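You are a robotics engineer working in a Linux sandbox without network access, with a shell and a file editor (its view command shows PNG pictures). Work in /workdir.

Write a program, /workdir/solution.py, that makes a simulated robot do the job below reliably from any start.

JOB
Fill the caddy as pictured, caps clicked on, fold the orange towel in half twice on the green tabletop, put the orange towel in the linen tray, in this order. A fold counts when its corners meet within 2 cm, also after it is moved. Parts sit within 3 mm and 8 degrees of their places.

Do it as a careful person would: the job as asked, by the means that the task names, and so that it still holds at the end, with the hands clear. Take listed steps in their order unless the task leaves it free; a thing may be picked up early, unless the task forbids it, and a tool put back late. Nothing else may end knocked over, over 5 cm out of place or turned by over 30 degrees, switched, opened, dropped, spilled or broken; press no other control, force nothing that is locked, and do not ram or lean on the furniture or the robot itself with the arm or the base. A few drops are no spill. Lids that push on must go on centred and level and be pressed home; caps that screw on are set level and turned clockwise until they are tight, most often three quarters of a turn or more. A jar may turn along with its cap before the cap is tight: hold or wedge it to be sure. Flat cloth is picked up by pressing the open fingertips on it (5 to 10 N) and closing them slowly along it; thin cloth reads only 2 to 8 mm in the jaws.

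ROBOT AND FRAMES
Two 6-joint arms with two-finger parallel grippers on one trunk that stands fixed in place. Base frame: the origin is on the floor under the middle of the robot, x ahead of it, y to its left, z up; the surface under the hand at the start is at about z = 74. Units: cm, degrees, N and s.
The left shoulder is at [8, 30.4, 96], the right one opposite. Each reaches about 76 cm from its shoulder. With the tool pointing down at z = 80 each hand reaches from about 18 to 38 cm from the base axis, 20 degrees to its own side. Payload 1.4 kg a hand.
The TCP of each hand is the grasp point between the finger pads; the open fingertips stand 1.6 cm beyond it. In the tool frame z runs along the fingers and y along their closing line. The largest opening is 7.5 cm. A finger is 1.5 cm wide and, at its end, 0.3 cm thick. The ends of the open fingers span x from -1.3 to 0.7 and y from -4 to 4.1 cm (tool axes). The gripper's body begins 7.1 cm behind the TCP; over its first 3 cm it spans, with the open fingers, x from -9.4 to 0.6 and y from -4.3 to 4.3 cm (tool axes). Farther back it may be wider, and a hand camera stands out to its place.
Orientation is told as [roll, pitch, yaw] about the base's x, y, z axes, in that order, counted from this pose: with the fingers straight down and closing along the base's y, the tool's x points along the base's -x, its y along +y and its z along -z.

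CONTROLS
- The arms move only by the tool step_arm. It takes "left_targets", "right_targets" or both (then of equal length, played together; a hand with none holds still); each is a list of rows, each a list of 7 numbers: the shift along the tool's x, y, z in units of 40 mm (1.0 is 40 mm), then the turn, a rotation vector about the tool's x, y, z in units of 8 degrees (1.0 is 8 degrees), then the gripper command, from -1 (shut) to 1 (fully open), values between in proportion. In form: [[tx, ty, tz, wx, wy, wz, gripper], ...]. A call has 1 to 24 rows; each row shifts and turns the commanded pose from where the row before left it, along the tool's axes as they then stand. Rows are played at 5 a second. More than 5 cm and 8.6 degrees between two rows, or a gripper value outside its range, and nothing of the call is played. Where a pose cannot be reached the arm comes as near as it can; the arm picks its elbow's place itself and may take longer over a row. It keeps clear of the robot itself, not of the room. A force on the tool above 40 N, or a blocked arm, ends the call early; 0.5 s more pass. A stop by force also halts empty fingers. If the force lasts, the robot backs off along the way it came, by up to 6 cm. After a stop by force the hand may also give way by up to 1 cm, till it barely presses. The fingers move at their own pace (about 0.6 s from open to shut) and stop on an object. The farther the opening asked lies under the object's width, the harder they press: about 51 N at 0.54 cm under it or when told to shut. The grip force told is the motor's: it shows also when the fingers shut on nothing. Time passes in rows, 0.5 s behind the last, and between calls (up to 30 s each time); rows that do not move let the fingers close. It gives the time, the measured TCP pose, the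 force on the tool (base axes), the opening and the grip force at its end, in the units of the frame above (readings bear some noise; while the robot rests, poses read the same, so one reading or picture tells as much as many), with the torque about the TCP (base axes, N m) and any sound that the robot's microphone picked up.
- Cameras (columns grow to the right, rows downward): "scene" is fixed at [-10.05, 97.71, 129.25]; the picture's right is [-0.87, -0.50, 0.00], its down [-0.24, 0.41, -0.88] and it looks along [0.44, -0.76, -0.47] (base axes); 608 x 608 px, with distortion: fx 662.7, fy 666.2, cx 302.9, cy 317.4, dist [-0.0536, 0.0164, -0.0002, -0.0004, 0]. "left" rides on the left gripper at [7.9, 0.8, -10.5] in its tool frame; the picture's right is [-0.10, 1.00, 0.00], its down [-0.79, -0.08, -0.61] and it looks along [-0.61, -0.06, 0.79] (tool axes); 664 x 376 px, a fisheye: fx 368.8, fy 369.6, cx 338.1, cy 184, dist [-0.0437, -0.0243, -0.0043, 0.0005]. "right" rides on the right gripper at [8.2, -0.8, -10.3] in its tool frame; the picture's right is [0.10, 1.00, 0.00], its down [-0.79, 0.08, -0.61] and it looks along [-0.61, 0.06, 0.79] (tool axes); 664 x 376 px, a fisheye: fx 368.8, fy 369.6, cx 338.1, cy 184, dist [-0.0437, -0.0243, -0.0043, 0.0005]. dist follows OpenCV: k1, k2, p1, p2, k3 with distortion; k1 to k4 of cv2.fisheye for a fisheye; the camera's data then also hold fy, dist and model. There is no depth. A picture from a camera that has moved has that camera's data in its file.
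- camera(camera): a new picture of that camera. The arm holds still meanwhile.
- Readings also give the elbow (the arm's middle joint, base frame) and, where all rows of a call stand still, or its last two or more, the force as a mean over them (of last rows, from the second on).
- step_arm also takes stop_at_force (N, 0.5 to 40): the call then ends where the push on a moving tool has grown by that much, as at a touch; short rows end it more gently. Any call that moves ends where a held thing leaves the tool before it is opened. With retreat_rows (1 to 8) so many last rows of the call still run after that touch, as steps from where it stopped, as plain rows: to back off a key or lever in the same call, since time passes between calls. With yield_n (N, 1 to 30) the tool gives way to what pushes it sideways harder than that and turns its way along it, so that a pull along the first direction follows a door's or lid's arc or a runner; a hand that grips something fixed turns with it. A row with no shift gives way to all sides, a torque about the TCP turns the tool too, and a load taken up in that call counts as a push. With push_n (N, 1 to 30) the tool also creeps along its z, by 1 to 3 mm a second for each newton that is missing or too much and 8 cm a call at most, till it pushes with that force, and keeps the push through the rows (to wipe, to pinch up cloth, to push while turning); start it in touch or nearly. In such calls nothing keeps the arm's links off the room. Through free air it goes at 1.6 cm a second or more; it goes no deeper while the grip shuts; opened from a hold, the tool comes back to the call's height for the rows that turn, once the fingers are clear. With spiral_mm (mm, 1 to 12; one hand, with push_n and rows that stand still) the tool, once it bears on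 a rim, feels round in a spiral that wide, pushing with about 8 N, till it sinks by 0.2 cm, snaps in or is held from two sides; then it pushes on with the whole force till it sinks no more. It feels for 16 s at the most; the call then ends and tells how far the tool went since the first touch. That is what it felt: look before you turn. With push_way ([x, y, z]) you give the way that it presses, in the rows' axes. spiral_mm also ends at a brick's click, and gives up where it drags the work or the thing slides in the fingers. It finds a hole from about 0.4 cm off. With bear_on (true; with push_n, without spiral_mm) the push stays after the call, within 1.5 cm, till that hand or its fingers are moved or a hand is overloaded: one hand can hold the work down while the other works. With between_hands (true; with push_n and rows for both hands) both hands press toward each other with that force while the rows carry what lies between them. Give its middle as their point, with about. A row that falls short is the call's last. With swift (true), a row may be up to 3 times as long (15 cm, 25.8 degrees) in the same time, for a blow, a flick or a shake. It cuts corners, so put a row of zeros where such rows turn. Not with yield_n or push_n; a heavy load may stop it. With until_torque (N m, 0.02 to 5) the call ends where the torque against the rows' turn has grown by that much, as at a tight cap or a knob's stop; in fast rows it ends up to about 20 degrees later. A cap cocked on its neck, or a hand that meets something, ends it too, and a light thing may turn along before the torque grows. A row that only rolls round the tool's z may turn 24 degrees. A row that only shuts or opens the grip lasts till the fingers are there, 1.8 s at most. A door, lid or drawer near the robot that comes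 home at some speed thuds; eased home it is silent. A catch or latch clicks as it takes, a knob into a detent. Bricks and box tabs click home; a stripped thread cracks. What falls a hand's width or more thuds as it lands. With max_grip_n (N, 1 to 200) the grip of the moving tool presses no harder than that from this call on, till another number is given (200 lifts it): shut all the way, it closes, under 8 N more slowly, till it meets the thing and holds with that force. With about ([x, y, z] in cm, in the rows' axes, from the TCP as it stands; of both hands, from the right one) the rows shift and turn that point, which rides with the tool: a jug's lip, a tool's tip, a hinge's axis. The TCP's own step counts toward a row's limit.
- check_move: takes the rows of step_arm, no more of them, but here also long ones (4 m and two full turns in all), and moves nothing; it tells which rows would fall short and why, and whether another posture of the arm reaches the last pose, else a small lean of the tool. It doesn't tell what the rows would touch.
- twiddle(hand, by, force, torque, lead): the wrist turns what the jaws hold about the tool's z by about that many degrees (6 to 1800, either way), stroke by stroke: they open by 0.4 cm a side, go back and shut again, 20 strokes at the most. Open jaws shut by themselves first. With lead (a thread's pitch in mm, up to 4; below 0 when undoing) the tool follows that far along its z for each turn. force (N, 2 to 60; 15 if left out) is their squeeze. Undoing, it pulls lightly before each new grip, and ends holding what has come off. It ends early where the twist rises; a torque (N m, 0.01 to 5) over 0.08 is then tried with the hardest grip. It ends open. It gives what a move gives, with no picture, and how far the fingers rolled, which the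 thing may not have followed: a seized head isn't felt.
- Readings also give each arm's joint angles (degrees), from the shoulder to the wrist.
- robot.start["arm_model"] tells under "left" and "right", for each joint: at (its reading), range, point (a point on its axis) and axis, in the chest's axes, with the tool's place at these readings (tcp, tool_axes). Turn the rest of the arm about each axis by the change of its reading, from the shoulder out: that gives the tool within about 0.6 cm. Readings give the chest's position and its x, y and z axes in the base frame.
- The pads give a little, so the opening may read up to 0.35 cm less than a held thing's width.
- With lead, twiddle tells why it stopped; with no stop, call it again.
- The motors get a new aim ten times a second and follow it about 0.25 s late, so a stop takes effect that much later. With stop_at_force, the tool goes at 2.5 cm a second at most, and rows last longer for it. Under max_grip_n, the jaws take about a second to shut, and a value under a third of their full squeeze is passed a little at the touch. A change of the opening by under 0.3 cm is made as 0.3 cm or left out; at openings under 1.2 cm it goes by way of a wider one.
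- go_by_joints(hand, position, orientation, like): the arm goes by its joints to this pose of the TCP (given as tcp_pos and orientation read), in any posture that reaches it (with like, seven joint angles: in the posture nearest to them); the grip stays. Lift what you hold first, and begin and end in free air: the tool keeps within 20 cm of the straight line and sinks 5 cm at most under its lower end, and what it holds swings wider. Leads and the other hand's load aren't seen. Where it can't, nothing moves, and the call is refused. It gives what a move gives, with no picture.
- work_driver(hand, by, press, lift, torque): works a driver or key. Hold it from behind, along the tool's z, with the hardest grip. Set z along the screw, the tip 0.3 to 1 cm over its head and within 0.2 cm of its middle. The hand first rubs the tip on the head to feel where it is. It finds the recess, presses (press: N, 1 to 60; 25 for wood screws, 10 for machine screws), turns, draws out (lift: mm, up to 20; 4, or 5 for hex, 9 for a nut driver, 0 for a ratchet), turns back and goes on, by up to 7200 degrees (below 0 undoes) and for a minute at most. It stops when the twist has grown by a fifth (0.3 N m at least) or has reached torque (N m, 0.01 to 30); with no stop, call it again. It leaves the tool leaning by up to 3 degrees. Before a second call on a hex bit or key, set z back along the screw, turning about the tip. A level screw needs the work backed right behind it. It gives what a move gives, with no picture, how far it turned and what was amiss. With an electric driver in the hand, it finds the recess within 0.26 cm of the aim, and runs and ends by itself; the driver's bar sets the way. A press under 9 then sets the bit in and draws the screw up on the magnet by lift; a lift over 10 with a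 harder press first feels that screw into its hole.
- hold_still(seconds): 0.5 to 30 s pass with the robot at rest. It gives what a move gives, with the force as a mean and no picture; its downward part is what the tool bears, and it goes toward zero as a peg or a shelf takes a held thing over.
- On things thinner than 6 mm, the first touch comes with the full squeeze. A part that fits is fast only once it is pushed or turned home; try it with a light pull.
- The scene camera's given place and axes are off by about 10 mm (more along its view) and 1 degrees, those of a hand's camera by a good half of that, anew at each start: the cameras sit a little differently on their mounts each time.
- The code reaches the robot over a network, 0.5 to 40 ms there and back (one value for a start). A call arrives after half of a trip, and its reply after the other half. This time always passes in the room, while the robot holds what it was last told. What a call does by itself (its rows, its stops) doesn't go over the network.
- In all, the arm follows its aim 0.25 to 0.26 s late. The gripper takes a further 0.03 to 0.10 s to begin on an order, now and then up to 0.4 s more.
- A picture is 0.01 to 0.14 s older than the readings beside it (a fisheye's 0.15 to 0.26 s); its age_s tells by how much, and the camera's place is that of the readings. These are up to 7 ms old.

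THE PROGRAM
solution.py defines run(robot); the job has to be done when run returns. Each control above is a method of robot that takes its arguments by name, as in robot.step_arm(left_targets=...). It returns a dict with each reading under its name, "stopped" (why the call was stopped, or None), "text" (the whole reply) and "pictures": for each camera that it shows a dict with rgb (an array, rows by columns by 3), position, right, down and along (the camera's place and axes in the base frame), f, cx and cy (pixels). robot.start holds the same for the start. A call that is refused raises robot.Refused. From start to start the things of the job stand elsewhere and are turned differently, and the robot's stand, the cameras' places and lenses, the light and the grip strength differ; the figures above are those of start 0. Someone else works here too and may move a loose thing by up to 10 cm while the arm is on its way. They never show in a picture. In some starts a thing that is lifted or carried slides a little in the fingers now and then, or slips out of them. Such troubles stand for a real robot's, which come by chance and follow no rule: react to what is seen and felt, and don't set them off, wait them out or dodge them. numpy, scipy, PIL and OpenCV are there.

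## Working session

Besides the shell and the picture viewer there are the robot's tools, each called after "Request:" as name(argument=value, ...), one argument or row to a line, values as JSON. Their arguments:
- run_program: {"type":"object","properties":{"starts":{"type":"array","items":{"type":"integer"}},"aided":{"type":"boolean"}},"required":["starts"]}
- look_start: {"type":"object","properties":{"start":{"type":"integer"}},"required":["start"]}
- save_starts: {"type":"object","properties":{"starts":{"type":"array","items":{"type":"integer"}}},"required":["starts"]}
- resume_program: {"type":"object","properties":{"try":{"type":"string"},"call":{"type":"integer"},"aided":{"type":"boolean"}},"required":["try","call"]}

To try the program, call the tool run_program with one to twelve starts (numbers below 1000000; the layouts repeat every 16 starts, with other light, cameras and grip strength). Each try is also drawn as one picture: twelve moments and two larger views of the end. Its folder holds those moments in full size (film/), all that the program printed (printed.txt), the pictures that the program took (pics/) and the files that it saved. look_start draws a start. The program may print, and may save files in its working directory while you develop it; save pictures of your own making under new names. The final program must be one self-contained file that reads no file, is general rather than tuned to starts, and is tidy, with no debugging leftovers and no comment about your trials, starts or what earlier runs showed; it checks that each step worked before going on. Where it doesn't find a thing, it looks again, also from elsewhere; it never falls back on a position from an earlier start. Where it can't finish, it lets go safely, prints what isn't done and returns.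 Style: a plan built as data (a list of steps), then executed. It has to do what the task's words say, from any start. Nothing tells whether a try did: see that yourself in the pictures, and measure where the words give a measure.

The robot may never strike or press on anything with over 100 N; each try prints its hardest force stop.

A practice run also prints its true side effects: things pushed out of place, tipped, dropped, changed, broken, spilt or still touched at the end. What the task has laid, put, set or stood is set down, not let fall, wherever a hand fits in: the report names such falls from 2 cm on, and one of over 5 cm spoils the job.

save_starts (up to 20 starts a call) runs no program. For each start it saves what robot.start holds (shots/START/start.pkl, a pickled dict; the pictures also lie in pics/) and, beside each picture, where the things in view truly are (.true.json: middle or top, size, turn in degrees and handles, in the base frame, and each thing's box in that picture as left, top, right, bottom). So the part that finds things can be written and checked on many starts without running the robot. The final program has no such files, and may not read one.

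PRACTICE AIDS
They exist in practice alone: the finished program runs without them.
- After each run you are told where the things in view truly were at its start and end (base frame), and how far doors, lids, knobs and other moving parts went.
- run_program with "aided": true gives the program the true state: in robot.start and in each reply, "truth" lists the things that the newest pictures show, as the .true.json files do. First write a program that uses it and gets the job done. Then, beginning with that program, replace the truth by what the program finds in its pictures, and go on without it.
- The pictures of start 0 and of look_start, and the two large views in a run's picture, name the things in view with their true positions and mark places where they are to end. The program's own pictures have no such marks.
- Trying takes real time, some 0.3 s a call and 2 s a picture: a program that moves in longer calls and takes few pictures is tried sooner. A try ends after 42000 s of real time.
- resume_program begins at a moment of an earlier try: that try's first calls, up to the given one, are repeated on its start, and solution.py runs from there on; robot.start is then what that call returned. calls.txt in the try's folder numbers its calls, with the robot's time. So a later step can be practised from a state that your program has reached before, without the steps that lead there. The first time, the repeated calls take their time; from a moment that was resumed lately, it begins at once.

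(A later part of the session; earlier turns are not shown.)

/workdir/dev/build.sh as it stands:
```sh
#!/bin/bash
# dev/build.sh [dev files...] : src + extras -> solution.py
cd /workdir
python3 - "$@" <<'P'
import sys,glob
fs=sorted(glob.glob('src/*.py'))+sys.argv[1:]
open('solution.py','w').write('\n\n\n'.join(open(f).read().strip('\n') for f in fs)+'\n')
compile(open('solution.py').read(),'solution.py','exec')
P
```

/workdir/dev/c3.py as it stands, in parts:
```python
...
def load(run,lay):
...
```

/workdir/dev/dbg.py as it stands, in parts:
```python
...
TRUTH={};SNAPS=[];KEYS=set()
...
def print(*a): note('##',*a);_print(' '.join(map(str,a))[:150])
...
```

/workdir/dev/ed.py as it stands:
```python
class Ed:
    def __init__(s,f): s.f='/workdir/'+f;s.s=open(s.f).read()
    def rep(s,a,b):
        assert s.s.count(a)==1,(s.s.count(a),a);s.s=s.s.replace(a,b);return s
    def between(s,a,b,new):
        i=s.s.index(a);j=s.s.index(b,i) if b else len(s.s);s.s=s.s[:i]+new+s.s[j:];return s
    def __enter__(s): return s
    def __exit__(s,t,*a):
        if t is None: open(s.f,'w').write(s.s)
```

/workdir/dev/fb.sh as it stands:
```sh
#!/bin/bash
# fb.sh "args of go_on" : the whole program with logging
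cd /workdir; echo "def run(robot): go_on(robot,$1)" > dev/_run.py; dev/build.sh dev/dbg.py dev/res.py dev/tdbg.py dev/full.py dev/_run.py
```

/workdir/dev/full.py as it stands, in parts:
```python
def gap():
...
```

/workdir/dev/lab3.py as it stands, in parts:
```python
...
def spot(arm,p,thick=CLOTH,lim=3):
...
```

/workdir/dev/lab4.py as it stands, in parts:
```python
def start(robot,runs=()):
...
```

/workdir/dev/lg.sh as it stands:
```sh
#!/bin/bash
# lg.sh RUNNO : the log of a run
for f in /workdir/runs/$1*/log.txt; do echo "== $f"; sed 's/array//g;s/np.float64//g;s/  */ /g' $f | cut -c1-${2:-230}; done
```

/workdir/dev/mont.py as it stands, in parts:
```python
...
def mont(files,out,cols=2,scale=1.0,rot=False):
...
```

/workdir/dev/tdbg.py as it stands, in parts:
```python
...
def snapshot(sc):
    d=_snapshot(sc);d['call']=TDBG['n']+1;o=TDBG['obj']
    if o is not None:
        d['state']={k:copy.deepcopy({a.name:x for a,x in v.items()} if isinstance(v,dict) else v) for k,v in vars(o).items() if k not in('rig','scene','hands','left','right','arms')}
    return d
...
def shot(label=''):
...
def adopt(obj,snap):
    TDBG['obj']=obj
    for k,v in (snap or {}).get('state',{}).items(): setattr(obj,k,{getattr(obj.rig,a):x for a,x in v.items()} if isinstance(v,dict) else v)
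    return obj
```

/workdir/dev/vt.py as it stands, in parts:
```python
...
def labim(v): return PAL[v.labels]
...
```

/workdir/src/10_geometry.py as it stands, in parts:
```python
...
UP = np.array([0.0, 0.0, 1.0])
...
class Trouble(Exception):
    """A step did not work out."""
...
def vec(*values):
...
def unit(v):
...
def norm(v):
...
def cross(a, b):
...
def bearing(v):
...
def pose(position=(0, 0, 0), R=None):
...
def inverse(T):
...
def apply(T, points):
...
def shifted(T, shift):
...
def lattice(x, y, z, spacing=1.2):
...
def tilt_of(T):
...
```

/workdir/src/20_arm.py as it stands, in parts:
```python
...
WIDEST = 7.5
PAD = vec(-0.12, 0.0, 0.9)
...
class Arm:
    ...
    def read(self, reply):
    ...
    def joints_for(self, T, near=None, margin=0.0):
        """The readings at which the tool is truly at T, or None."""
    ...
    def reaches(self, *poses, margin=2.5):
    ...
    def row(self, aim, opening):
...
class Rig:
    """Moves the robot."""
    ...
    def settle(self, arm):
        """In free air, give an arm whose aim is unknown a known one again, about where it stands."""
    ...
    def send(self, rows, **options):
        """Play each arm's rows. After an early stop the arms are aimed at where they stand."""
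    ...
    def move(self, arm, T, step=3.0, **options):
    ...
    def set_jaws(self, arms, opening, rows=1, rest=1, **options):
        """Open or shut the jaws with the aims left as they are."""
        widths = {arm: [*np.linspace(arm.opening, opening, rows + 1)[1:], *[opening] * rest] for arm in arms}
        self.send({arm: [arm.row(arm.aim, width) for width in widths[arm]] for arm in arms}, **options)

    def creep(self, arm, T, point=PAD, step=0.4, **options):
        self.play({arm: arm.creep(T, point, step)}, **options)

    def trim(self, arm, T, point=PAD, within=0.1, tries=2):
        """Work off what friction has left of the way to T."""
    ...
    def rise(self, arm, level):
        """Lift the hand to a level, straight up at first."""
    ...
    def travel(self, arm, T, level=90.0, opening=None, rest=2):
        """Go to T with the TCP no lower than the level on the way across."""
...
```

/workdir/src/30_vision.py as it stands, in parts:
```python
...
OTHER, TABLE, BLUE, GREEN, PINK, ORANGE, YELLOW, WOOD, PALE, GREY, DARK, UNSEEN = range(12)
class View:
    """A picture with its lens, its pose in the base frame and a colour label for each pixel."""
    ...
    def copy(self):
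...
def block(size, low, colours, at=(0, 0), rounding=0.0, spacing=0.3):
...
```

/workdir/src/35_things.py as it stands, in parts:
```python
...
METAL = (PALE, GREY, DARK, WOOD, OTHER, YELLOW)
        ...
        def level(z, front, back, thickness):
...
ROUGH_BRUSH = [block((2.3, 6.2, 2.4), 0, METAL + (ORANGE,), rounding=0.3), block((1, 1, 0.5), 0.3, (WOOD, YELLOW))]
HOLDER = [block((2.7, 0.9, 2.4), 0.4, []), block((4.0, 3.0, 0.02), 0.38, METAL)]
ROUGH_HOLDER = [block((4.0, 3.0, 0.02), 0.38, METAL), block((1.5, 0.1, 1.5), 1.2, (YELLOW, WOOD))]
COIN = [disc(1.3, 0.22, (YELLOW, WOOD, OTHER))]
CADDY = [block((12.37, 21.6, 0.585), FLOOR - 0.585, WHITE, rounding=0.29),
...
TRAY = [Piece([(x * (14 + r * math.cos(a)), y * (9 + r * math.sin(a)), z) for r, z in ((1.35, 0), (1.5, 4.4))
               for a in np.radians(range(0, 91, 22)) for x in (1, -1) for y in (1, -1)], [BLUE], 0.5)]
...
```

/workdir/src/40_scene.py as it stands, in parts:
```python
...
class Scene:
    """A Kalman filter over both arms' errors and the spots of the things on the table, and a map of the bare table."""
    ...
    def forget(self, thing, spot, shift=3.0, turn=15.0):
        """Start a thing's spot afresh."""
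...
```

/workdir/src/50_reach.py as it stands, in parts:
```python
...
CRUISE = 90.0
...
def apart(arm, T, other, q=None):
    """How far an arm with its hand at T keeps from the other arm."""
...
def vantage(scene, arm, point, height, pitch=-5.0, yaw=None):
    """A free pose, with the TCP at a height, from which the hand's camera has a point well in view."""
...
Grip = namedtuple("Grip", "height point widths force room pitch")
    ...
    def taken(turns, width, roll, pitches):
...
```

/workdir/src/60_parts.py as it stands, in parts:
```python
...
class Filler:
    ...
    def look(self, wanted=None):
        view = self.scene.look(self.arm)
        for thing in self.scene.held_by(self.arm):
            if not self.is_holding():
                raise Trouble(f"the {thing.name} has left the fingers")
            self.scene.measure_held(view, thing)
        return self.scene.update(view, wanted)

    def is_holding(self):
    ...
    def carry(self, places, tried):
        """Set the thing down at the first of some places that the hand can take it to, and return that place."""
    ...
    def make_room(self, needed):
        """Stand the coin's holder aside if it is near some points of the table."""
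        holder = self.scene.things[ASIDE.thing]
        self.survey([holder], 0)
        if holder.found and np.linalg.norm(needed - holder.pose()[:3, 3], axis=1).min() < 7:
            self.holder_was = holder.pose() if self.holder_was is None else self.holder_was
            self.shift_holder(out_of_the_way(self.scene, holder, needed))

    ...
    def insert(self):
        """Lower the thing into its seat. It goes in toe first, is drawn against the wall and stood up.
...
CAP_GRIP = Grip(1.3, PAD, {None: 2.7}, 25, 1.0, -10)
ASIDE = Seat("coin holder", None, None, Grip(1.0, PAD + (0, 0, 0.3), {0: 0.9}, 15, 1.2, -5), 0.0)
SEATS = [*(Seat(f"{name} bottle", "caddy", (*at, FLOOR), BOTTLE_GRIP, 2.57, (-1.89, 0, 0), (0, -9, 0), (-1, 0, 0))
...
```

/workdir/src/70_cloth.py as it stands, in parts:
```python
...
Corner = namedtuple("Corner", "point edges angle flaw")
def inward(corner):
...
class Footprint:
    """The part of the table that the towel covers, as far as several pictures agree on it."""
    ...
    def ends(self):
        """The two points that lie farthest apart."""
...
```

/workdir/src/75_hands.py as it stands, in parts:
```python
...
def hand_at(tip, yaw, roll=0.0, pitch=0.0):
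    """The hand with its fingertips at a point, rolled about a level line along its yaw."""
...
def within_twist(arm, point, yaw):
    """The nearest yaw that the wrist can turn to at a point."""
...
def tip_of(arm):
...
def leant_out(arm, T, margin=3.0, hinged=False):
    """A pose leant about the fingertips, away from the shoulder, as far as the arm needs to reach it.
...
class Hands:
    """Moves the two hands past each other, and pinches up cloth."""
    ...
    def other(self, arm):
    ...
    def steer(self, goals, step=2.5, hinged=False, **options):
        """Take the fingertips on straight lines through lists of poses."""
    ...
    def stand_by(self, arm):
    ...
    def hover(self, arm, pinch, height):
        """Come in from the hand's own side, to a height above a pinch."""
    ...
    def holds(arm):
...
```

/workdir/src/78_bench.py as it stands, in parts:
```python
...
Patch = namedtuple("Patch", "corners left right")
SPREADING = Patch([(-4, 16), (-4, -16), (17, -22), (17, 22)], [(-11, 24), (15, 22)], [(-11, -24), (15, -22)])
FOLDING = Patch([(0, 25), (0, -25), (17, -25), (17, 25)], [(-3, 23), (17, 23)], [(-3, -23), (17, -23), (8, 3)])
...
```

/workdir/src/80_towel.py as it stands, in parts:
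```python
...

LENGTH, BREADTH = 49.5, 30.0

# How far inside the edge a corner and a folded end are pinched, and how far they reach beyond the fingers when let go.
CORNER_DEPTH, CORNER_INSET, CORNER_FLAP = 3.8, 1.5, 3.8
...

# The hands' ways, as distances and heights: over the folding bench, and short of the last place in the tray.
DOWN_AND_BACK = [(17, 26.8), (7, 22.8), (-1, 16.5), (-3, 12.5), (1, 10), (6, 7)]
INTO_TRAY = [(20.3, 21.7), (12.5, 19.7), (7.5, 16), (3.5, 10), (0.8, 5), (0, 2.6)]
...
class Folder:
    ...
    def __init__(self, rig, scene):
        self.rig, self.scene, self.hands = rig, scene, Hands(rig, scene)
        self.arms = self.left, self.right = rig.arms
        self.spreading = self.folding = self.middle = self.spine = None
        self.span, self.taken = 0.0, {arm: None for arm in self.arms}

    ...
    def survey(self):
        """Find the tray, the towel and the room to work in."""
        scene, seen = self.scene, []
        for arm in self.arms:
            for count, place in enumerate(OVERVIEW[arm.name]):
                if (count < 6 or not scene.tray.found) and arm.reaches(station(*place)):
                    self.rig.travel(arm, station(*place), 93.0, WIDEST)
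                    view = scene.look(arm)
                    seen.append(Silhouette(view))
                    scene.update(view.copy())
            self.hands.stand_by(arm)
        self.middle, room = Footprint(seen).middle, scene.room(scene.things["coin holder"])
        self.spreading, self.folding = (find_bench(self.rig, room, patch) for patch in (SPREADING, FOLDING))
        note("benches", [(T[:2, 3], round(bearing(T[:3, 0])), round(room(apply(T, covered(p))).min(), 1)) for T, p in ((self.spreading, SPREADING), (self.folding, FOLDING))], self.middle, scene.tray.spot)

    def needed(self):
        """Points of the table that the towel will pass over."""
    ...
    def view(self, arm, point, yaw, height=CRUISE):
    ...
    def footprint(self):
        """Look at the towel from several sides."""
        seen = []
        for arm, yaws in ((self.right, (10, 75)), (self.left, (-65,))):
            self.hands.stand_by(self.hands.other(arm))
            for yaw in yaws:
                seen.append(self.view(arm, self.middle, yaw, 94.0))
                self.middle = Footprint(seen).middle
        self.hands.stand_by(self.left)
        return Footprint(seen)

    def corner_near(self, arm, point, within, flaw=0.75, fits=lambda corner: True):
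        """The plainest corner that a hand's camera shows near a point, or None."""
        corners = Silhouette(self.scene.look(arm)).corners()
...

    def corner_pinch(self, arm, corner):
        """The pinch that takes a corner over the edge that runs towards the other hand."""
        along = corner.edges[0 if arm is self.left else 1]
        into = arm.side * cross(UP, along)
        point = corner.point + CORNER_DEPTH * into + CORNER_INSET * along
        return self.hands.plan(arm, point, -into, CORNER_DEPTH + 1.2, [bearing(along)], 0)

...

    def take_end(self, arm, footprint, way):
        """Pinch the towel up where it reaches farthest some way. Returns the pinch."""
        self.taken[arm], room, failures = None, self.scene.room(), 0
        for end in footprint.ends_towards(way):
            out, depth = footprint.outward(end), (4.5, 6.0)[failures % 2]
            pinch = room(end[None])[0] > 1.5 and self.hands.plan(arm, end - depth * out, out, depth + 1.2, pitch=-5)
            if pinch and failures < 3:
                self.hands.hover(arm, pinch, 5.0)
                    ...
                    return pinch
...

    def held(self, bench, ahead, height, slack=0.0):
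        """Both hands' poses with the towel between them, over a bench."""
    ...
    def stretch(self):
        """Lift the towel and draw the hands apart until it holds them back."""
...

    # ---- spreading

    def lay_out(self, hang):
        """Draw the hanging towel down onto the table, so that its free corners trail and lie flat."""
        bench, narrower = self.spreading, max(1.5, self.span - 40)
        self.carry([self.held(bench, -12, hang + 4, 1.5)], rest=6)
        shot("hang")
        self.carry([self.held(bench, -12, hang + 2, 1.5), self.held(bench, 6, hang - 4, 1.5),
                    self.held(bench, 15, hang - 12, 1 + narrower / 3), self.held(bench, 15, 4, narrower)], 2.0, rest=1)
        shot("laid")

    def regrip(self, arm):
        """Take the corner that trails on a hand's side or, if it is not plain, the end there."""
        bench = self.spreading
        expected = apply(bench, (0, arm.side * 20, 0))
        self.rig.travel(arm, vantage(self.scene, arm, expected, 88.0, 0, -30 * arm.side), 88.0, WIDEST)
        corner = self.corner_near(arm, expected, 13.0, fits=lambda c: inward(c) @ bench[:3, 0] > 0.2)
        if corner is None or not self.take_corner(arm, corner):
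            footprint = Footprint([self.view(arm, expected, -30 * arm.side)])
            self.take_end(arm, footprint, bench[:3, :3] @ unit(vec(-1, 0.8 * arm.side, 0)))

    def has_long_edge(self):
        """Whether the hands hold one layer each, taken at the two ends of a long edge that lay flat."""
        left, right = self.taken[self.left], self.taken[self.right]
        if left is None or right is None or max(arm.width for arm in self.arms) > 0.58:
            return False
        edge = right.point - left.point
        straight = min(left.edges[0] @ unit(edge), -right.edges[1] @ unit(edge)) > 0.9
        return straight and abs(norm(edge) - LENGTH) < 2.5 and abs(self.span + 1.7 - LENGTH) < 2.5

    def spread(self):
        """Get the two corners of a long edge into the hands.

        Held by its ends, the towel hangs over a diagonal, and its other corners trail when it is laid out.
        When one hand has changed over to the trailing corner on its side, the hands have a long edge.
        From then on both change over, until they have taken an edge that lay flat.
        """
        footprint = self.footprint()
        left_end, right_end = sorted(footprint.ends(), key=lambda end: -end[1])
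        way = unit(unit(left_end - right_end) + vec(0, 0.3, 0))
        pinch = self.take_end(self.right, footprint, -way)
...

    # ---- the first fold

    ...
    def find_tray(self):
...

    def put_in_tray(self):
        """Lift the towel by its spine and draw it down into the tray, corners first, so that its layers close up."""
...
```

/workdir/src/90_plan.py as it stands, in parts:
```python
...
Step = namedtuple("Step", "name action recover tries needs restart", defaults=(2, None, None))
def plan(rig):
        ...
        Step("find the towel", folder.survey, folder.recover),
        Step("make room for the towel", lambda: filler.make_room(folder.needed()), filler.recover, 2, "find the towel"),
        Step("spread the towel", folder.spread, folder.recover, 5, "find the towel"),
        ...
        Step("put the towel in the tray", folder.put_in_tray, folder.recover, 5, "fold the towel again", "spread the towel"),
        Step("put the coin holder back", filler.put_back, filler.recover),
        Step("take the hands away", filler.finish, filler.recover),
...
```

```bash
cd /workdir && cat > /tmp/a.py <<'E'
exec(open('/workdir/dev/vt.py').read())
import json
ims=[]
for run,n,c in (('070_start47',95,(312,289)),('070_start47',98,(312,287)),('070_start47',105,(312,288)),('070_start47',155,(312,286)),('070_start47',97,(333,240)),('070_start47',96,(337,272))):
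    j=pickle.load(open('/workdir/shots/0/start.pkl','rb'))['pictures']['left'];j['rgb']=cv2.imread('/workdir/runs/%s/r%03d.png'%(run,n))[...,::-1]
    v=View(j)
    for im in (v.rgb[...,::-1].astype(np.uint8),labim(v)):
        im=np.ascontiguousarray(im[::-1,::-1]);ims.append(cv2.resize(cv2.getRectSubPix(im,(110,110),c),None,fx=3,fy=3,interpolation=0))
    print(n,v.rgb[::-1,::-1][c[1],c[0]-14],v.rgb[::-1,::-1][c[1],c[0]+14],v.rgb[::-1,::-1][c[1],c[0]+44])
mont(ims,'/workdir/v/m.png',6,1.0)
E
python3 /tmp/a.py
```

```text
95 [73. 75. 58.] [88. 90. 77.] [115. 143. 118.]
98 [72. 73. 69.] [61. 61. 56.] [117. 145. 120.]
105 [74. 76. 61.] [80. 83. 70.] [108. 135. 111.]
155 [80. 82. 65.] [89. 89. 72.] [124. 154. 127.]
97 [28. 27. 24.] [28. 23. 15.] [35. 50. 36.]
96 [41. 37. 28.] [59. 55. 46.] [102. 129. 105.]
```

View /workdir/v/m.png

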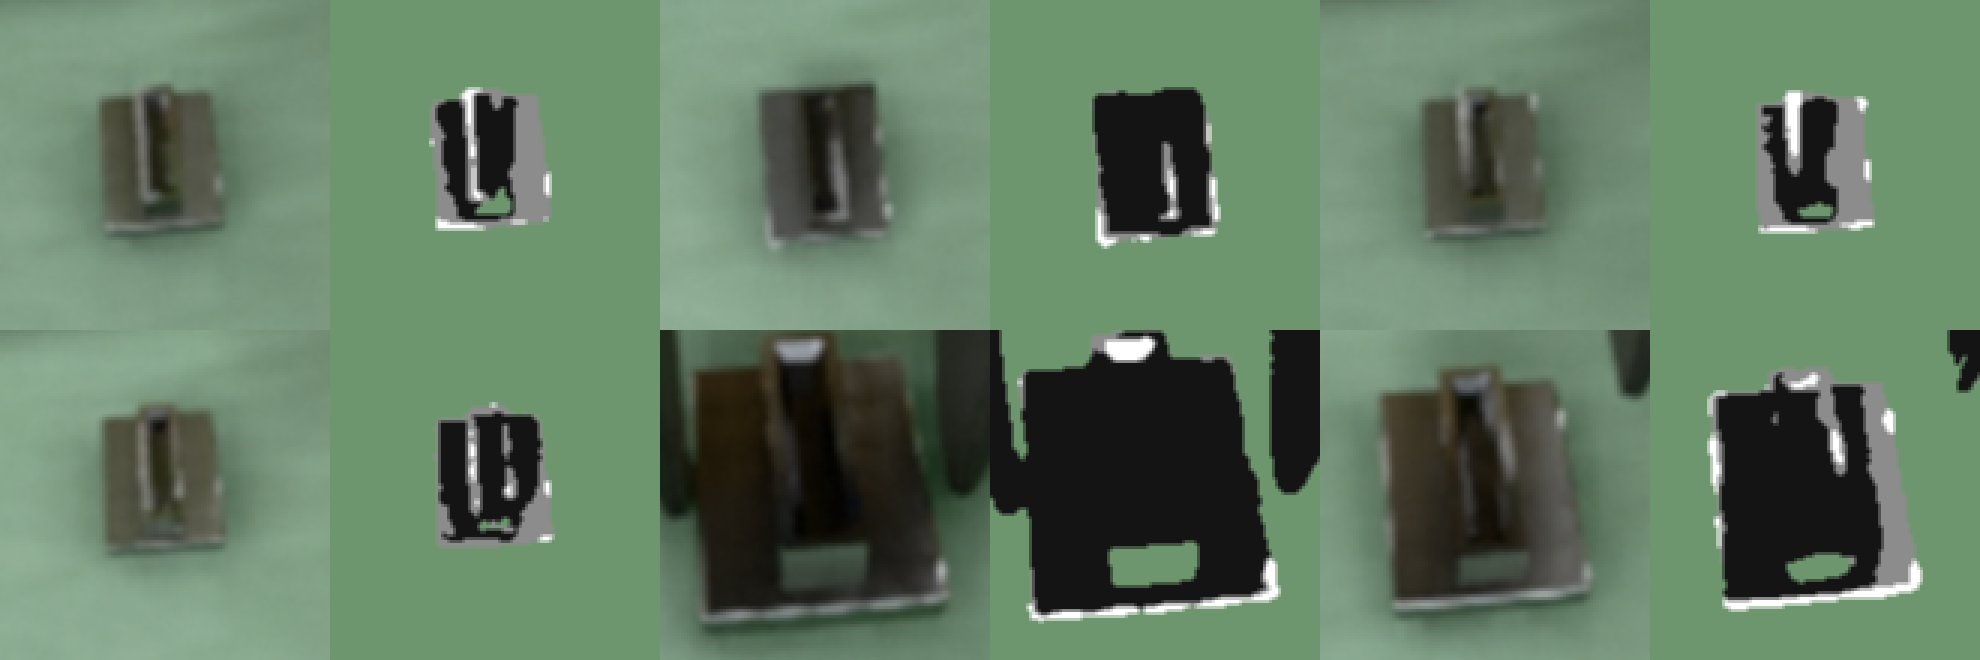

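```bash
cd /workdir && ls runs/070_start47 | grep -v '^[ros][0-9]'; sed -n 484,492p runs/070_start47/calls.txt | cut -c1-420; cat > /tmp/a.py <<'E'
exec(open('/workdir/dev/vt.py').read())
def note(*a): pass
class F: start=pickle.load(open('/workdir/shots/0/start.pkl','rb'))
rig=Rig(F);L,R=rig.arms
print(L.kin.limits.T)
for a,p,yaw in ((L,(49.9,7.6,78),0),(R,(50,-16.5,78),0),(L,(50,9.6,78),0)):
    print(a.joints_for(leant_out(a,hand_at(p,yaw),2.0)))
for by in (5,-5,-17):
  for yaw in (0,-45,-90):
    out=[]
    for p in ((24,-14,60),(24,-14,57),(38,0,49),(49,12,38),(50,14,28)):
        tip=vec(*p)+(0,by,74)
        try:
            T=leant_out(L,hand_at(tip,within_twist(L,tip,yaw)),2.0);out.append((round(180-tilt_of(T)),L.joints_for(T).round().astype(int).tolist()))
        except Trouble as t: out.append(None)
    print(by,yaw,out)
E
python3 /tmp/a.py
```

```text
calls.txt
film
film.png
log.txt
pics
printed.txt
snaps.pkl
solution.py
484 771.9 s camera
485 777.6 s step_arm
486 778.3 s step_arm
487 778.3 s camera
488 780.4 s step_arm
489 781.5 s step_arm
490 782.2 s go_by_joints
491 783.3 s step_arm
492 784.1 s go_by_joints
[[-148.  -88.   19.  -88.    2. -118.]
 [ 173.  118.  175.   88.  178.  118.]]
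[24.91 70.88 33.45 72.75 89.92 24.92]
[15.62 61.62 51.97 65.55 90.   15.62]
[22.91 72.07 31.33 75.7  89.99 22.91]
5 0 [(72, [57, 9, 35, 63, 82, 63]), (66, [57, 10, 36, 67, 82, 62]), (50, [33, 14, 35, 80, 86, 35]), (34, [15, 29, 33, 83, 89, 15]), (18, [13, 39, 37, 85, 90, 13])]
5 -45 [(76, [62, 11, 31, 61, 87, 19]), (70, [62, 12, 32, 65, 87, 19]), (52, [39, 14, 35, 78, 91, -6]), (34, [20, 27, 36, 81, 92, -26]), (18, [17, 37, 41, 83, 91, -28])]
5 -90 [(76, [69, 10, 32, 60, 94, -24]), (70, [69, 11, 34, 64, 94, -23]), (48, [45, 15, 32, 83, 95, -48]), (30, [23, 24, 43, 82, 93, -68]), (14, [20, 34, 47, 84, 91, -70])]
-5 0 [None, (74, [63, 21, 34, 50, 84, 68]), (56, [42, 21, 33, 69, 86, 45]), (40, [25, 29, 37, 73, 88, 26]), (24, [23, 40, 37, 78, 89, 23])]
-5 -45 [None, (78, [67, 23, 28, 50, 87, 24]), (60, [47, 18, 39, 62, 90, 2]), (40, [30, 31, 33, 74, 91, -15]), (24, [27, 41, 35, 79, 91, -18])]
-5 -90 [None, None, (56, [52, 22, 30, 71, 94, -40]), (36, [34, 30, 36, 77, 93, -57]), (20, [31, 40, 39, 81, 92, -60])]
-17 0 [None, None, (68, [51, 27, 38, 45, 85, 54]), (48, [36, 38, 29, 64, 87, 37]), (34, [34, 44, 34, 66, 88, 34])]
-17 -45 [None, None, (70, [55, 31, 29, 48, 89, 10]), (50, [40, 37, 29, 62, 90, -5]), (36, [38, 43, 36, 64, 90, -8])]
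-17 -90 [None, None, (70, [59, 27, 37, 44, 93, -33]), (48, [43, 34, 37, 60, 93, -48]), (32, [41, 45, 33, 69, 92, -50])]
```

```bash
cd /workdir && grep -h ASTRAY runs/0[5-7]*/log.txt | sed 's/array//g;s/  */ /g' | cut -c1-400; cat dev/b.sh; cat dev/lab4.py | head -30; cat > dev/e41.py <<'E'
def run(robot):
    rig=Rig(robot);sc=Scene(rig);L,R=rig.arms;H=Hands(rig,sc)
    for a in rig.arms: rig.settle(a)
    rig.set_jaws(rig.arms,0.0,rest=3)
    def show(label,r): note(label,[l for l in r['text'].splitlines() if 'reach' in l or 'short' in l or 'row' in l])
    for yl,yr,z in ((12,-32,84),(9.6,-30,78),(7.6,-28.4,78),(7.6,-40,78),(5,-40,78),(2,-40,80),(14,-28.4,78)):
        try:
            H.steer({L:[hand_at((50,yl,z),0)],R:[hand_at((50,yr,z+3*(yr<-35)),0)]},rest=1)
        except Trouble as t: note('steer',t)
        note(yl,yr,z,L.aim,L.aim-L.q,R.aim-R.q,apart(L,L.pose(),R))
        for g in (-1,1): show('check %d'%g,robot.check_move(left_targets=[[0]*6+[g]],right_targets=[[0]*6+[g]]))
        try: rig.set_jaws(rig.arms,WIDEST,rest=3);rig.set_jaws(rig.arms,0.0,rest=3)
        except Trouble as t: note('jaws',t)
        for a in rig.arms: rig.settle(a)
E
dev/build.sh dev/dbg.py dev/e41.py
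```

```text
 [221 c704] ASTRAY ["left hand out of reach, approached as far as the arm can: row 1 (row 1: the arm can't take that pose from this posture; short by 0.0 cm and 3.0 degrees)"] [([0.05, 2.36, 0.6 , 0.47, 0.21, 0.45])]
 [0 c297] ASTRAY [] [([-0.77, 2.78, 1.39, -1.1 , 0.4 , -0.43]), ([ 0.44, 5.65, 2.62, 2.39, -6.09, -1.66])]
 [2 c308] ASTRAY ['right hand out of reach, approached as far as the arm can: row 14 (row 14: joint 4 at its end (1 is at the shoulder); short by 2.6 cm and 2.0 degrees)'] [([ 0.8 , -4.89, -5.37, 3.19, 0.52, -0.03]), ([ 4.93, -15.55, -2.08, -2.67, 6.19, 6.34])]
 [176 c680] ASTRAY ["right hand out of reach, approached as far as the arm can: row 1 (row 1: the arm can't take that pose from this posture; short by 0.0 cm and 3.0 degrees)"] [([-0.45, -0.38, 0.94, 0.24, 0.79, -0.67]), ([-0.38, 0.89, 0.07, -0.1 , 3.08, -1.26])]
 [139 c474] ASTRAY ["left hand out of reach, approached as far as the arm can: row 1 (row 1: the arm can't take that pose from this posture; short by 0.0 cm and 3.0 degrees)"] [([-0.03, 0.96, -1.04, 0.92, 3.58, -0.39]), ([-0.15, 0.99, -0.03, -0.1 , 0.42, -0.53])]
 [154 c579] ASTRAY ["left hand out of reach, approached as far as the arm can: row 1 (row 1: the arm can't take that pose from this posture; short by 0.0 cm and 3.0 degrees)"] [([ 0.34, 1.07, -1.54, 1.9 , 3.52, -0.27]), ([-0.04, 0.81, 0.16, -0.03, 0.91, -0.16])]
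#!/bin/bash
cd /workdir; dev/build.sh dev/dbg.py dev/res.py dev/tdbg.py dev/lab2.py dev/lab3.py dev/lab4.py dev/$1.py
def start(robot,runs=()):
    global F,W
    snap=setup(robot,runs);F=Filler(rig,sc);W=adopt(Folder(rig,sc),snap)
def strip():
    """middle of the near edge, along (to the right), into, width; by the right camera"""
    m=(W.tails[L]+W.tails[R])/2;u=unit(W.tails[R]-W.tails[L]);f=cross(UP,u)
    S=W.view(R,m+3*f,bearing(f),100,1.0);b=S.border();s,d=(b-m)@u,(b-m)@f
    ends=[np.median(s[(k*s>21)&(d>2)&(d<12)]) for k in(-1,1)];near,far=[np.median(d[(np.abs(s)<8)&(np.abs(d-k)<4)]) for k in(0,15)]
    note('strip',ends,near,far,'own tail',(W.tails[R]-m)@u);return m+np.mean(ends)*u+near*f,u,f,far-near
```

Request:
run_program(
  starts=[47],
  aided=true,
)

```text
start 47: the program ran to its end; ended at 43 s after 38 calls; force stops 0; side effects: none; picture: runs/071_start47/film.png
truly, at the start (base frame, cm): shampoo bottle middle [39.3, 37.6, 79.1], turned -32.0 degrees; shower gel bottle middle [27.0, 47.1, 79.1], turned 113.0 degrees; conditioner bottle middle [40.3, 49.6, 79.1], turned -78.0 degrees; tooth mug middle [30.5, 37.0, 77.5], turned -167.0 degrees; guest soap middle [26.8, 3.6, 75.1], turned -59.0 degrees; small nail brush middle [25.6, 23.9, 75.2], turned -86.0 degrees; shower coin middle [37.3, 20.4, 75.8], turned -89.0 degrees; blue bottle cap middle [28.8, 12.5, 75.0], turned 46.0 degrees; green bottle cap middle [51.6, 3.2, 75.0], turned 12.0 degrees; pink bottle cap middle [36.2, 13.8, 75.0], turned 152.0 degrees; orange towel middle [44.2, -14.5, 76.1], its own corners [[42.1, -9.2, 74.2], [54.1, -20.2, 74.3], [48.1, -26.5, 75.5], [35.1, -5.1, 74.3]], 25% lying open; green tabletop top [52.0, -6.0, 74.0], turned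 90.0 degrees; kit basket top [50.1, -52.0, 74.4], turned -100.0 degrees; token holder middle [37.5, 20.4, 74.7], turned -89.0 degrees; shower caddy middle [50.0, 31.5, 75.7], turned -90.0 degrees; leaflet middle [69.1, 22.9, 87.3], turned -87.0 degrees
truly, at the end (base frame, cm): shampoo bottle middle [39.3, 37.6, 79.1], turned -32.0 degrees; shower gel bottle middle [27.0, 47.1, 79.1], turned 113.0 degrees; conditioner bottle middle [40.3, 49.6, 79.1], turned -78.0 degrees; tooth mug middle [30.5, 37.0, 77.5], turned -167.0 degrees; guest soap middle [26.8, 3.6, 75.1], turned -59.0 degrees; small nail brush middle [25.6, 23.9, 75.2], turned -86.0 degrees; shower coin middle [37.3, 20.4, 75.8], turned -89.0 degrees; blue bottle cap middle [28.8, 12.5, 75.0], turned 46.0 degrees; green bottle cap middle [51.6, 3.2, 75.0], turned 12.0 degrees; pink bottle cap middle [36.2, 13.8, 75.0], turned 152.0 degrees; orange towel middle [44.2, -14.5, 76.1], its own corners [[42.1, -9.2, 74.2], [54.1, -20.2, 74.3], [48.1, -26.5, 75.5], [35.1, -5.1, 74.3]], 25% lying open; kit basket top [50.1, -52.0, 74.4], turned -100.0 degrees; token holder middle [37.5, 20.4, 74.7], turned -89.0 degrees; shower caddy middle [50.0, 31.5, 75.7], turned -90.0 degrees; leaflet middle [69.1, 22.9, 87.3], turned -87.0 degrees; linen tray middle [50.1, -52.0, 76.2], turned -100.0 degrees
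```

```bash
cd /workdir && dev/lg.sh 071 400
```

```text
== /workdir/runs/071_start47/log.txt
 [-1] 12 -32 84 [20.09 63.08 36.26 78.51 90.24 20.08] [-0.28 0.58 0.3 -0.35 0.3 -0.47] [-0.34 0.73 -0.59 0.28 -0.25 -0.65] 31.569031917806367
 [-1] check -1 ['every row is in reach']
 [-1] check 1 ['every row is in reach']
 [-1] 9.6 -30 78 [23.25 72.71 31.62 75.26 90.32 23.26] [ 0.03 1.13 -1.27 0.31 0.18 0.14] [ 0.59 0.88 0.49 -0.53 -0.22 0.8 ] 27.380678057232178
 [-1] check -1 ['every row is in reach']
 [-1] check 1 ['every row is in reach']
 [-1] 7.6 -28.4 78 [25.03 70.54 31.01 73.64 89.59 25.01] [ 0.09 -0.14 -2.32 1.33 -0.35 0.11] [ 0.06 0.62 -0.55 0.17 -0.17 0.53] 23.222877305514103
 [-1] check -1 ['every row is in reach']
 [-1] check 1 ['every row is in reach']
 [-1] 7.6 -40 78 [25.07 72.33 30.82 73.7 89.56 24.51] [ 0.08 0.71 -0.15 0.04 -0.42 -0.34] [-0.15 0.94 -0.1 -0.04 0.05 -0.58] 35.388936794813894
 [-1] check -1 ['every row is in reach']
 [-1] check 1 ['every row is in reach']
 [-1] 5 -40 78 [27.54 74.02 28.33 73.05 89.38 27.63] [ 0.13 0.34 0.89 -0.51 -0.32 0.41] [ 0.21 -1.11 -0.22 0.08 -0.46 0.37] 32.83532113490988
 [-1] check -1 ['every row is in reach']
 [-1] check 1 ['every row is in reach']
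 [-1] 2 -40 80 [30.27 70.01 28.08 71.08 89.98 30.44] [ 0.49 -2.08 0.46 -0.59 0.33 0.72] [-0.23 -1.39 -0.27 0.13 0.47 -0.39] 30.55759715103035
 [-1] check -1 ['every row is in reach']
 [-1] check 1 ['every row is in reach']
 [-1] 14 -28.4 78 [17.99 65.13 47.34 68.46 90.33 17.98] [ 0.03 0.43 0.6 0.34 0.39 -0.39] [ 0.08 0.79 0.45 -0.38 0.36 0.23] 29.987603876701208
 [-1] check -1 ['every row is in reach']
 [-1] check 1 ['every row is in reach']
```

```bash
cd /workdir && cat dev/lay4.py && python3 - <<'E'
import sys;sys.path.insert(0,'dev')
from ed import Ed
with Ed('src/78_bench.py') as e:
    e.rep("SPREADING = Patch([(-4, 16), (-4, -16), (17, -22), (17, 22)]","SPREADING = Patch([(-5, 25), (-5, -25), (17, -22), (17, 22)]")
E
python3 dev/lay4.py 1
```

```text
__name__='x'
import sys;sys.path.insert(0,'/workdir/dev')
import lay2
exec(open('/workdir/dev/c3.py').read())
def synth(k):
    l=lay2.LAY[k];rb,rig,sc=fresh(k);cx,cy=l['caddy'];M=sc.MAP
    sc.bare=(M[...,0]>max(l['front'],16))&(M[...,0]<cx+36)&~((M[...,0]>cx+8)&(M[...,1]>cy-32))
    for n,s in(('caddy',(cx,cy,0)),('tray',l['tray'])): sc.things[n].spot[:]=s;sc.things[n].put_on(None,None)
    for s in SEATS: sc.things[s.thing].put_on(sc.things[s.base],pose(s.at),True)
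    return rig,sc
if len(sys.argv)>1:
  best={}
  for k in range(16):
    rig,sc=synth(k);room=sc.room();best[k]=[find_bench(rig,room,p) for p in(SPREADING,FOLDING)]
    print(k,*[(T[:2,3],round(bearing(T[:3,0])),round(float(room(apply(T,covered(p))).min()),1)) for T,p in zip(best[k],(SPREADING,FOLDING))])
  lay2.draw(lambda k,im:[cv2.polylines(im,[lay2.px(apply(T,np.pad(p.corners,((0,0),(0,1))))[:,:2])],True,c,2) for T,p,c in zip(best[k],(SPREADING,FOLDING),((200,0,200),(0,120,255)))])
0 (array([35.,  1.]), 0, 0.6) (array([31.,  1.]), -5, 0.4)
1 (array([39.,  1.]), 0, 1.2) (array([31.,  0.]), 15, 2.1)
2 (array([ 35., -10.]), 0, 2.1) (array([27., -9.]), 5, 2.1)
3 (array([ 35., -10.]), 0, 2.1) (array([ 29., -10.]), 10, 2.3)
4 (array([36., -7.]), 0, 5.0) (array([28., -7.]), 0, 4.5)
5 (array([36.,  3.]), 0, 5.0) (array([28.,  3.]), 0, 4.5)
6 (array([ 36., -16.]), -5, 3.6) (array([ 28., -16.]), -5, 3.0)
7 (array([36., -8.]), 0, 1.9) (array([33., -5.]), 0, 3.8)
8 (array([36., -2.]), -5, 1.4) (array([28.,  2.]), 0, 3.8)
9 (array([38., -6.]), 0, 4.3) (array([33., -4.]), 0, 3.8)
10 (array([39., -2.]), 0, 5.4) (array([34., -5.]), 0, 5.5)
11 (array([38., -6.]), 0, 4.5) (array([33., -7.]), 0, 4.5)
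12 (array([ 36., -16.]), -5, 3.6) (array([ 29., -17.]), -5, 4.0)
13 (array([35.,  3.]), -5, 0.8) (array([28.,  7.]), 0, 3.8)
14 (array([34., -1.]), 0, 2.5) (array([27., -3.]), 0, 3.7)
15 (array([35., -9.]), 0, 6.0) (array([29., -9.]), 0, 4.7)
```

View /workdir/v/m.png

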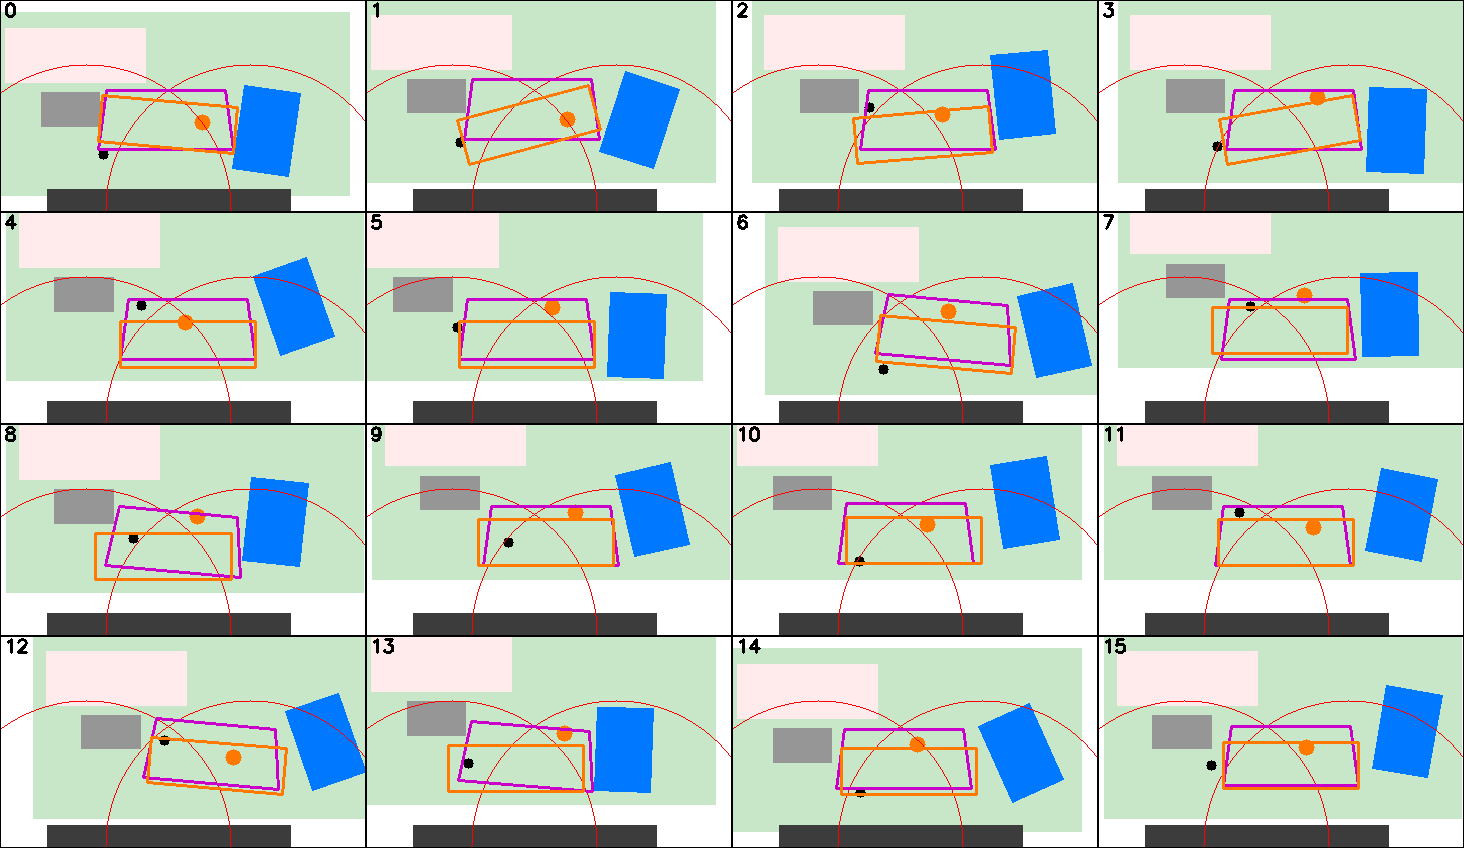

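```bash
cd /workdir && cp src/80_towel.py dev/80_towel_v1.py && python3 - <<'E'
import sys,re;sys.path.insert(0,'dev')
from ed import Ed
with Ed('src/20_arm.py') as e:
    e.rep("""        self.send({arm: [arm.row(arm.aim, width) for width in widths[arm]] for arm in arms}, **options)
""","""        try:
            self.send({arm: [arm.row(arm.aim, width) for width in widths[arm]] for arm in arms}, **options)
        except Stopped:
            if opening == 0 or any(abs(arm.width - opening) > 0.6 for arm in arms):
                raise
""")
with Ed('src/60_parts.py') as e:
    e.rep("""        if not self.is_holding():
            raise Trouble("the fingers missed it")
""","""        if self.seat is ASIDE and abs(arm.width - HOLDER_FOOT) < 0.3:
            self.hold = hold._replace(width=HOLDER_FOOT)
        if not self.is_holding():
            if thing.holder is None:
                scene.forget(thing, thing.spot.copy(), 0.4, 4.0)
            raise Trouble("the fingers missed it")
""")
    e.rep("Grip(1.0, PAD + (0, 0, 0.3), {0: 0.9}, 15, 1.2, -5)","Grip(1.1, PAD + (0, 0, 0.3), {0: 0.9}, 15, 1.8, -5)")
    e.rep("""        holder = self.scene.things[ASIDE.thing]
""","""        holder = self.scene.things[ASIDE.thing]
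        if self.scene.things["coin"].holder is not holder:
            holder.shape = holder.rough = EMPTY_HOLDER
""")
with Ed('src/35_things.py') as e:
    e.rep("""HOLDER = [block((2.7, 0.9, 2.4), 0.4, []), block((4.0, 3.0, 0.02), 0.38, METAL)]
ROUGH_HOLDER = [block((4.0, 3.0, 0.02), 0.38, METAL), block((1.5, 0.1, 1.5), 1.2, (YELLOW, WOOD))]
""","""HOLDER_FOOT = 3.0
HOLDER = [block((2.7, 0.9, 2.4), 0.4, []), block((4.0, HOLDER_FOOT, 0.02), 0.38, METAL)]
ROUGH_HOLDER = [HOLDER[1], block((1.5, 0.1, 1.5), 1.2, (YELLOW, WOOD))]
EMPTY_HOLDER = [block((3.0, 0.9, 1.0), 0.4, []), HOLDER[1]]
""")
s=open('src/80_towel.py').read()
a=s.index('    def corner_pinch(');b=s.index('    def take_end(')
s=s[:a]+'''    def corner_pinch(self, arm, corner, edge):
        """The pinch that takes a corner over its first or second edge."""
        along = corner.edges[edge]
        into = (1 - 2 * edge) * cross(UP, along)
        point = corner.point + CORNER_DEPTH * into + CORNER_INSET * along
        return self.hands.plan(arm, point, -into, CORNER_DEPTH + 1.2, [bearing(along)] if edge == (arm is self.right) else None, 0)

    def take_corner(self, arm, corner):
        """Pinch up a corner after a close look, if possible over the edge that runs towards the other hand."""
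        best = int(arm is self.right)
        for edge in (best, 1 - best):
            pinch = self.corner_pinch(arm, corner, edge)
            if pinch is not None:
                self.hands.hover(arm, pinch, 2.5)
                corner = self.corner_near(arm, corner.point, 2.0, 0.9) or corner
                self.taken[arm] = corner if edge == best else None
                if self.hands.pinch(arm, self.corner_pinch(arm, corner, edge) or pinch):
                    return True
        return False

'''+s[b:]
a=s.index('    # ---- spreading');b=s.index('    # ---- the first fold')
s=s[:a]+'''    # ---- spreading

    def trail(self, arm):
        """Let the towel hang from one hand, so that it untwists, and draw its lowest corner out on the table."""
        bench, stages = self.spreading, []
        self.hands.stand_by(self.hands.other(arm))
        for ahead, aside, height in TRAILING:
            tip = apply(bench, (ahead, arm.side * aside, height))
            tip[1] = arm.side * max(arm.side * tip[1], -10)
            stages.append({arm: hand_at(tip, within_twist(arm, tip, -45 * arm.side))})
        lifted = {arm: shifted(arm.pose(), 14 * UP + 0.4 * (self.middle - level(tip_of(arm))))}
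        self.carry([lifted, stages[-2], stages[0]], 3.0, rest=12)
        shot("one hand")
        self.carry(stages[1:], 2.0, rest=1)
        shot("trailed")

    def lay_out(self, hang):
        """Draw the hanging towel down onto the table, so that its free corners trail and lie flat."""
        bench, narrower = self.spreading, max(1.5, self.span - 40)
        self.carry([self.held(bench, -12, hang + 4, 1.5)], rest=6)
        shot("hang")
        self.carry([self.held(bench, -12, hang + 2, 1.5), self.held(bench, 6, hang - 4, 1.5),
                    self.held(bench, 15, hang - 12, 1 + narrower / 3), self.held(bench, 15, 4, narrower)], 2.0, rest=1)
        shot("laid")

    def release(self, arm):
        self.rig.set_jaws([arm], WIDEST, rest=3)
        self.hands.steer({arm: [shifted(arm.pose(), 11 * UP)]})

    def trailing_corner(self, arm, places, within):
        """A plain corner that points back from one of some places on a hand's side of the bench, or None."""
        bench = self.spreading
        for ahead, aside in places:
            expected = apply(bench, (ahead, arm.side * aside, 0))
            self.rig.travel(arm, vantage(self.scene, arm, expected, CRUISE, 0, -30 * arm.side), 88.0, WIDEST)
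            corner = self.corner_near(arm, expected, within, fits=lambda c: inward(c) @ bench[:3, 0] > -0.1)
            if corner:
                return corner
        return None

    def take_lowest(self, arm):
        """Take the corner that was lowest when the towel hung from the other hand."""
        corner = self.trailing_corner(arm, [(-5, 7)], 10.0)
        if corner is None or not self.take_corner(arm, corner):
            footprint = Footprint([self.view(arm, apply(self.spreading, (-3, arm.side * 5, 0)), -30 * arm.side)])
            self.take_end(arm, footprint, unit(footprint.middle - level(tip_of(self.hands.other(arm)))))

    def change_over(self, arm, beyond=0.0):
        """Let go, and take the corner that trails on the hand's side if it lies far enough from the other hand."""
        self.release(arm)
        corner = self.trailing_corner(arm, [(-2, 21), (6, 16)], 12.0)
        return corner is not None and norm(corner.point - tip_of(self.hands.other(arm))) > beyond and self.take_corner(arm, corner)

    def has_long_edge(self):
        """Whether the hands hold one layer each, taken at the two ends of a long edge that lay flat."""
        left, right = self.taken[self.left], self.taken[self.right]
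        if left is None or right is None or max(arm.width for arm in self.arms) > 0.58:
            return False
        edge = right.point - left.point
        straight = min(left.edges[0] @ unit(edge), -right.edges[1] @ unit(edge)) > 0.9
        return straight and abs(norm(edge) - LENGTH) < 2.5 and abs(self.span + 1.7 - LENGTH) < 2.5

    def take_first(self):
        """Take the lying towel by its left end."""
        footprint = self.footprint()
        left_end, right_end = sorted(footprint.ends(), key=lambda end: -end[1])
        self.hands.stand_by(self.right)
        self.rig.travel(self.left, vantage(self.scene, self.left, left_end, 86.0, 0, -50), 88.0, WIDEST)
        corner = self.corner_near(self.left, left_end, 5.0, 1.2)
        if corner is None or not self.take_corner(self.left, corner):
            self.take_end(self.left, footprint, unit(unit(left_end - right_end) + vec(0, 0.3, 0)))

    def spread(self):
        """Get the two corners of a long edge into the hands.

        The lowest point of a hanging towel is a corner, so taking it in turns leads to a diagonal. When that is
        laid out, the other corners trail, and a hand that changes over to the one on its side gets a long edge.
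        From then on both change over, until they have taken an edge that lay flat.
        """
        self.take_first()
        for _ in range(12):
            fresh = not all(map(self.hands.holds, self.arms))
            if fresh:
                older = next(filter(self.hands.holds, self.arms))
                self.trail(older)
                self.take_lowest(self.hands.other(older))
            self.middle = apply(self.spreading, (8, 0, 0))
            self.stretch()
            if self.has_long_edge():
                return
            diagonal = self.span > LENGTH + 1.5
            self.lay_out(22.0 if diagonal else 25.0)
            if diagonal and fresh:
                self.change_over(older)
            elif diagonal or self.span < LENGTH - 8:
                self.release(older)
            elif self.change_over(older):
                self.change_over(self.hands.other(older), LENGTH - 7)
        raise Trouble("the towel will not spread")

'''+s[b:]
s=s.replace('''# The hands' ways, as distances and heights: over the folding bench, and short of the last place in the tray.
''','''# The hands' ways, as distances and heights: over the two benches, and short of the last place in the tray.
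TRAILING = [(-11, -14, 59), (-11, -14, 56), (3, 0, 49), (14, 11, 38), (15, 13, 28)]
''')
s=s.replace('''        self.hands.stand_by(self.left)
        return Footprint(seen)''','''        return Footprint(seen)''')
s=s.replace('''        self.middle, room = Footprint(seen).middle, scene.room(scene.things["coin holder"])
        self.spreading,''','''        self.middle = Footprint(seen).middle
        self.find_benches()

    def find_benches(self):
        scene, room = self.scene, self.scene.room(self.scene.things["coin holder"])
        self.spreading,''')
s=s.replace("self.spreading = self.folding = self.middle = self.spine = None","self.spreading = self.folding = self.middle = self.spine = self.tray_was = None")
s=s.replace('''    def put_in_tray(self):''','''    def slide_tray(self, goal):
        """Take the tray by its left wall and slide it to a place."""
        arm = self.right
        for _ in range(4):
            tray = self.find_tray()
            note("tray", tray[:2, 3], bearing(tray[:3, 0]), TRUTH.get("linen tray", {}).get("centre"))
            if norm(tray[:3, 3] - goal[:3, 3]) < 2:
                return
            ways = ([hand_at(apply(T, (0, TRAY_WALL, 2.6)), bearing(T[:3, 0]), 0, pitch) for T in (tray, goal)] for pitch in range(0, -41, -5))
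            take, leave = next((way for way in ways if arm.reaches(*way, shifted(way[0], 4 * UP))), (None, None))
            if take is None:
                break
            self.rig.travel(arm, take, 86.0, 3.5)
            self.rig.set_jaws([arm], 0.0, rest=4, max_grip_n=20)
            note("tray wall", arm.width)
            if self.hands.holds(arm):
                self.rig.move(arm, shifted(leave, 0.2 * UP), 0.8, rest=2)
            self.rig.set_jaws([arm], 2.0, rest=3)
            self.rig.rise(arm, 86.0)
        raise Trouble("the tray does not move")

    def make_room(self):
        """Slide the tray away to the right if it is near the towel's way."""
        tray = self.find_tray()
        if self.tray_was is None and TRAY[0].gap(apply(inverse(tray), self.needed())).min() < 5:
            self.tray_was = tray
        if self.tray_was is not None:
            room, wall = self.scene.room(self.scene.tray), apply(self.tray_was, lattice((-12, 12), (-TRAY_WALL,) * 2, (0, 0), 3))
            shift = next((far for far in (9, 7, 5) if np.median(room(wall - (0, far, 0))) > 0), 3)
            self.slide_tray(shifted(self.tray_was, (0, -shift, 0)))
            self.view(self.right, apply(self.tray_was, (0, TRAY_WALL, 0)), 0, 96.0)
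            self.find_benches()

    def put_back(self):
        if self.tray_was is not None:
            self.slide_tray(self.tray_was)

    def put_in_tray(self):''')
s=s.replace('LENGTH, BREADTH = 49.5, 30.0\n','LENGTH, BREADTH = 49.5, 30.0\nTRAY_WALL = 10.35\n')
open('src/80_towel.py','w').write(s)
with Ed('src/90_plan.py') as e:
    e.rep('''        Step("make room for the towel", lambda''','''        Step("slide the tray aside", folder.make_room, folder.recover, 2, "find the towel"),
        Step("stand the coin holder aside", lambda''')
    e.rep('''        Step("put the coin holder back",''','''        Step("put the tray back", folder.put_back, folder.recover),
        Step("put the coin holder back",''')
with Ed('dev/tdbg.py') as e:
    e.rep("{a.name:x for a,x in v.items()}","{a.name:x and tuple(x) for a,x in v.items()}")
    e.rep("{getattr(obj.rig,a):x for a,x in v.items()}","{getattr(obj.rig,a):x and Corner(*x) for a,x in v.items()}")
E
grep -n "holds" src/80_towel.py | head -30; dev/fb.sh "tries=1"
```

```text
137:        if not all(map(self.hands.holds, stages[0])):
144:        """Lift the towel and draw the hands apart until it holds them back."""
158:        holding = [arm for arm in self.arms if self.hands.holds(arm)]
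252:            fresh = not all(map(self.hands.holds, self.arms))
254:                older = next(filter(self.hands.holds, self.arms))
307:        if not all(map(self.hands.holds, self.arms)):
397:            if self.hands.holds(arm):
```

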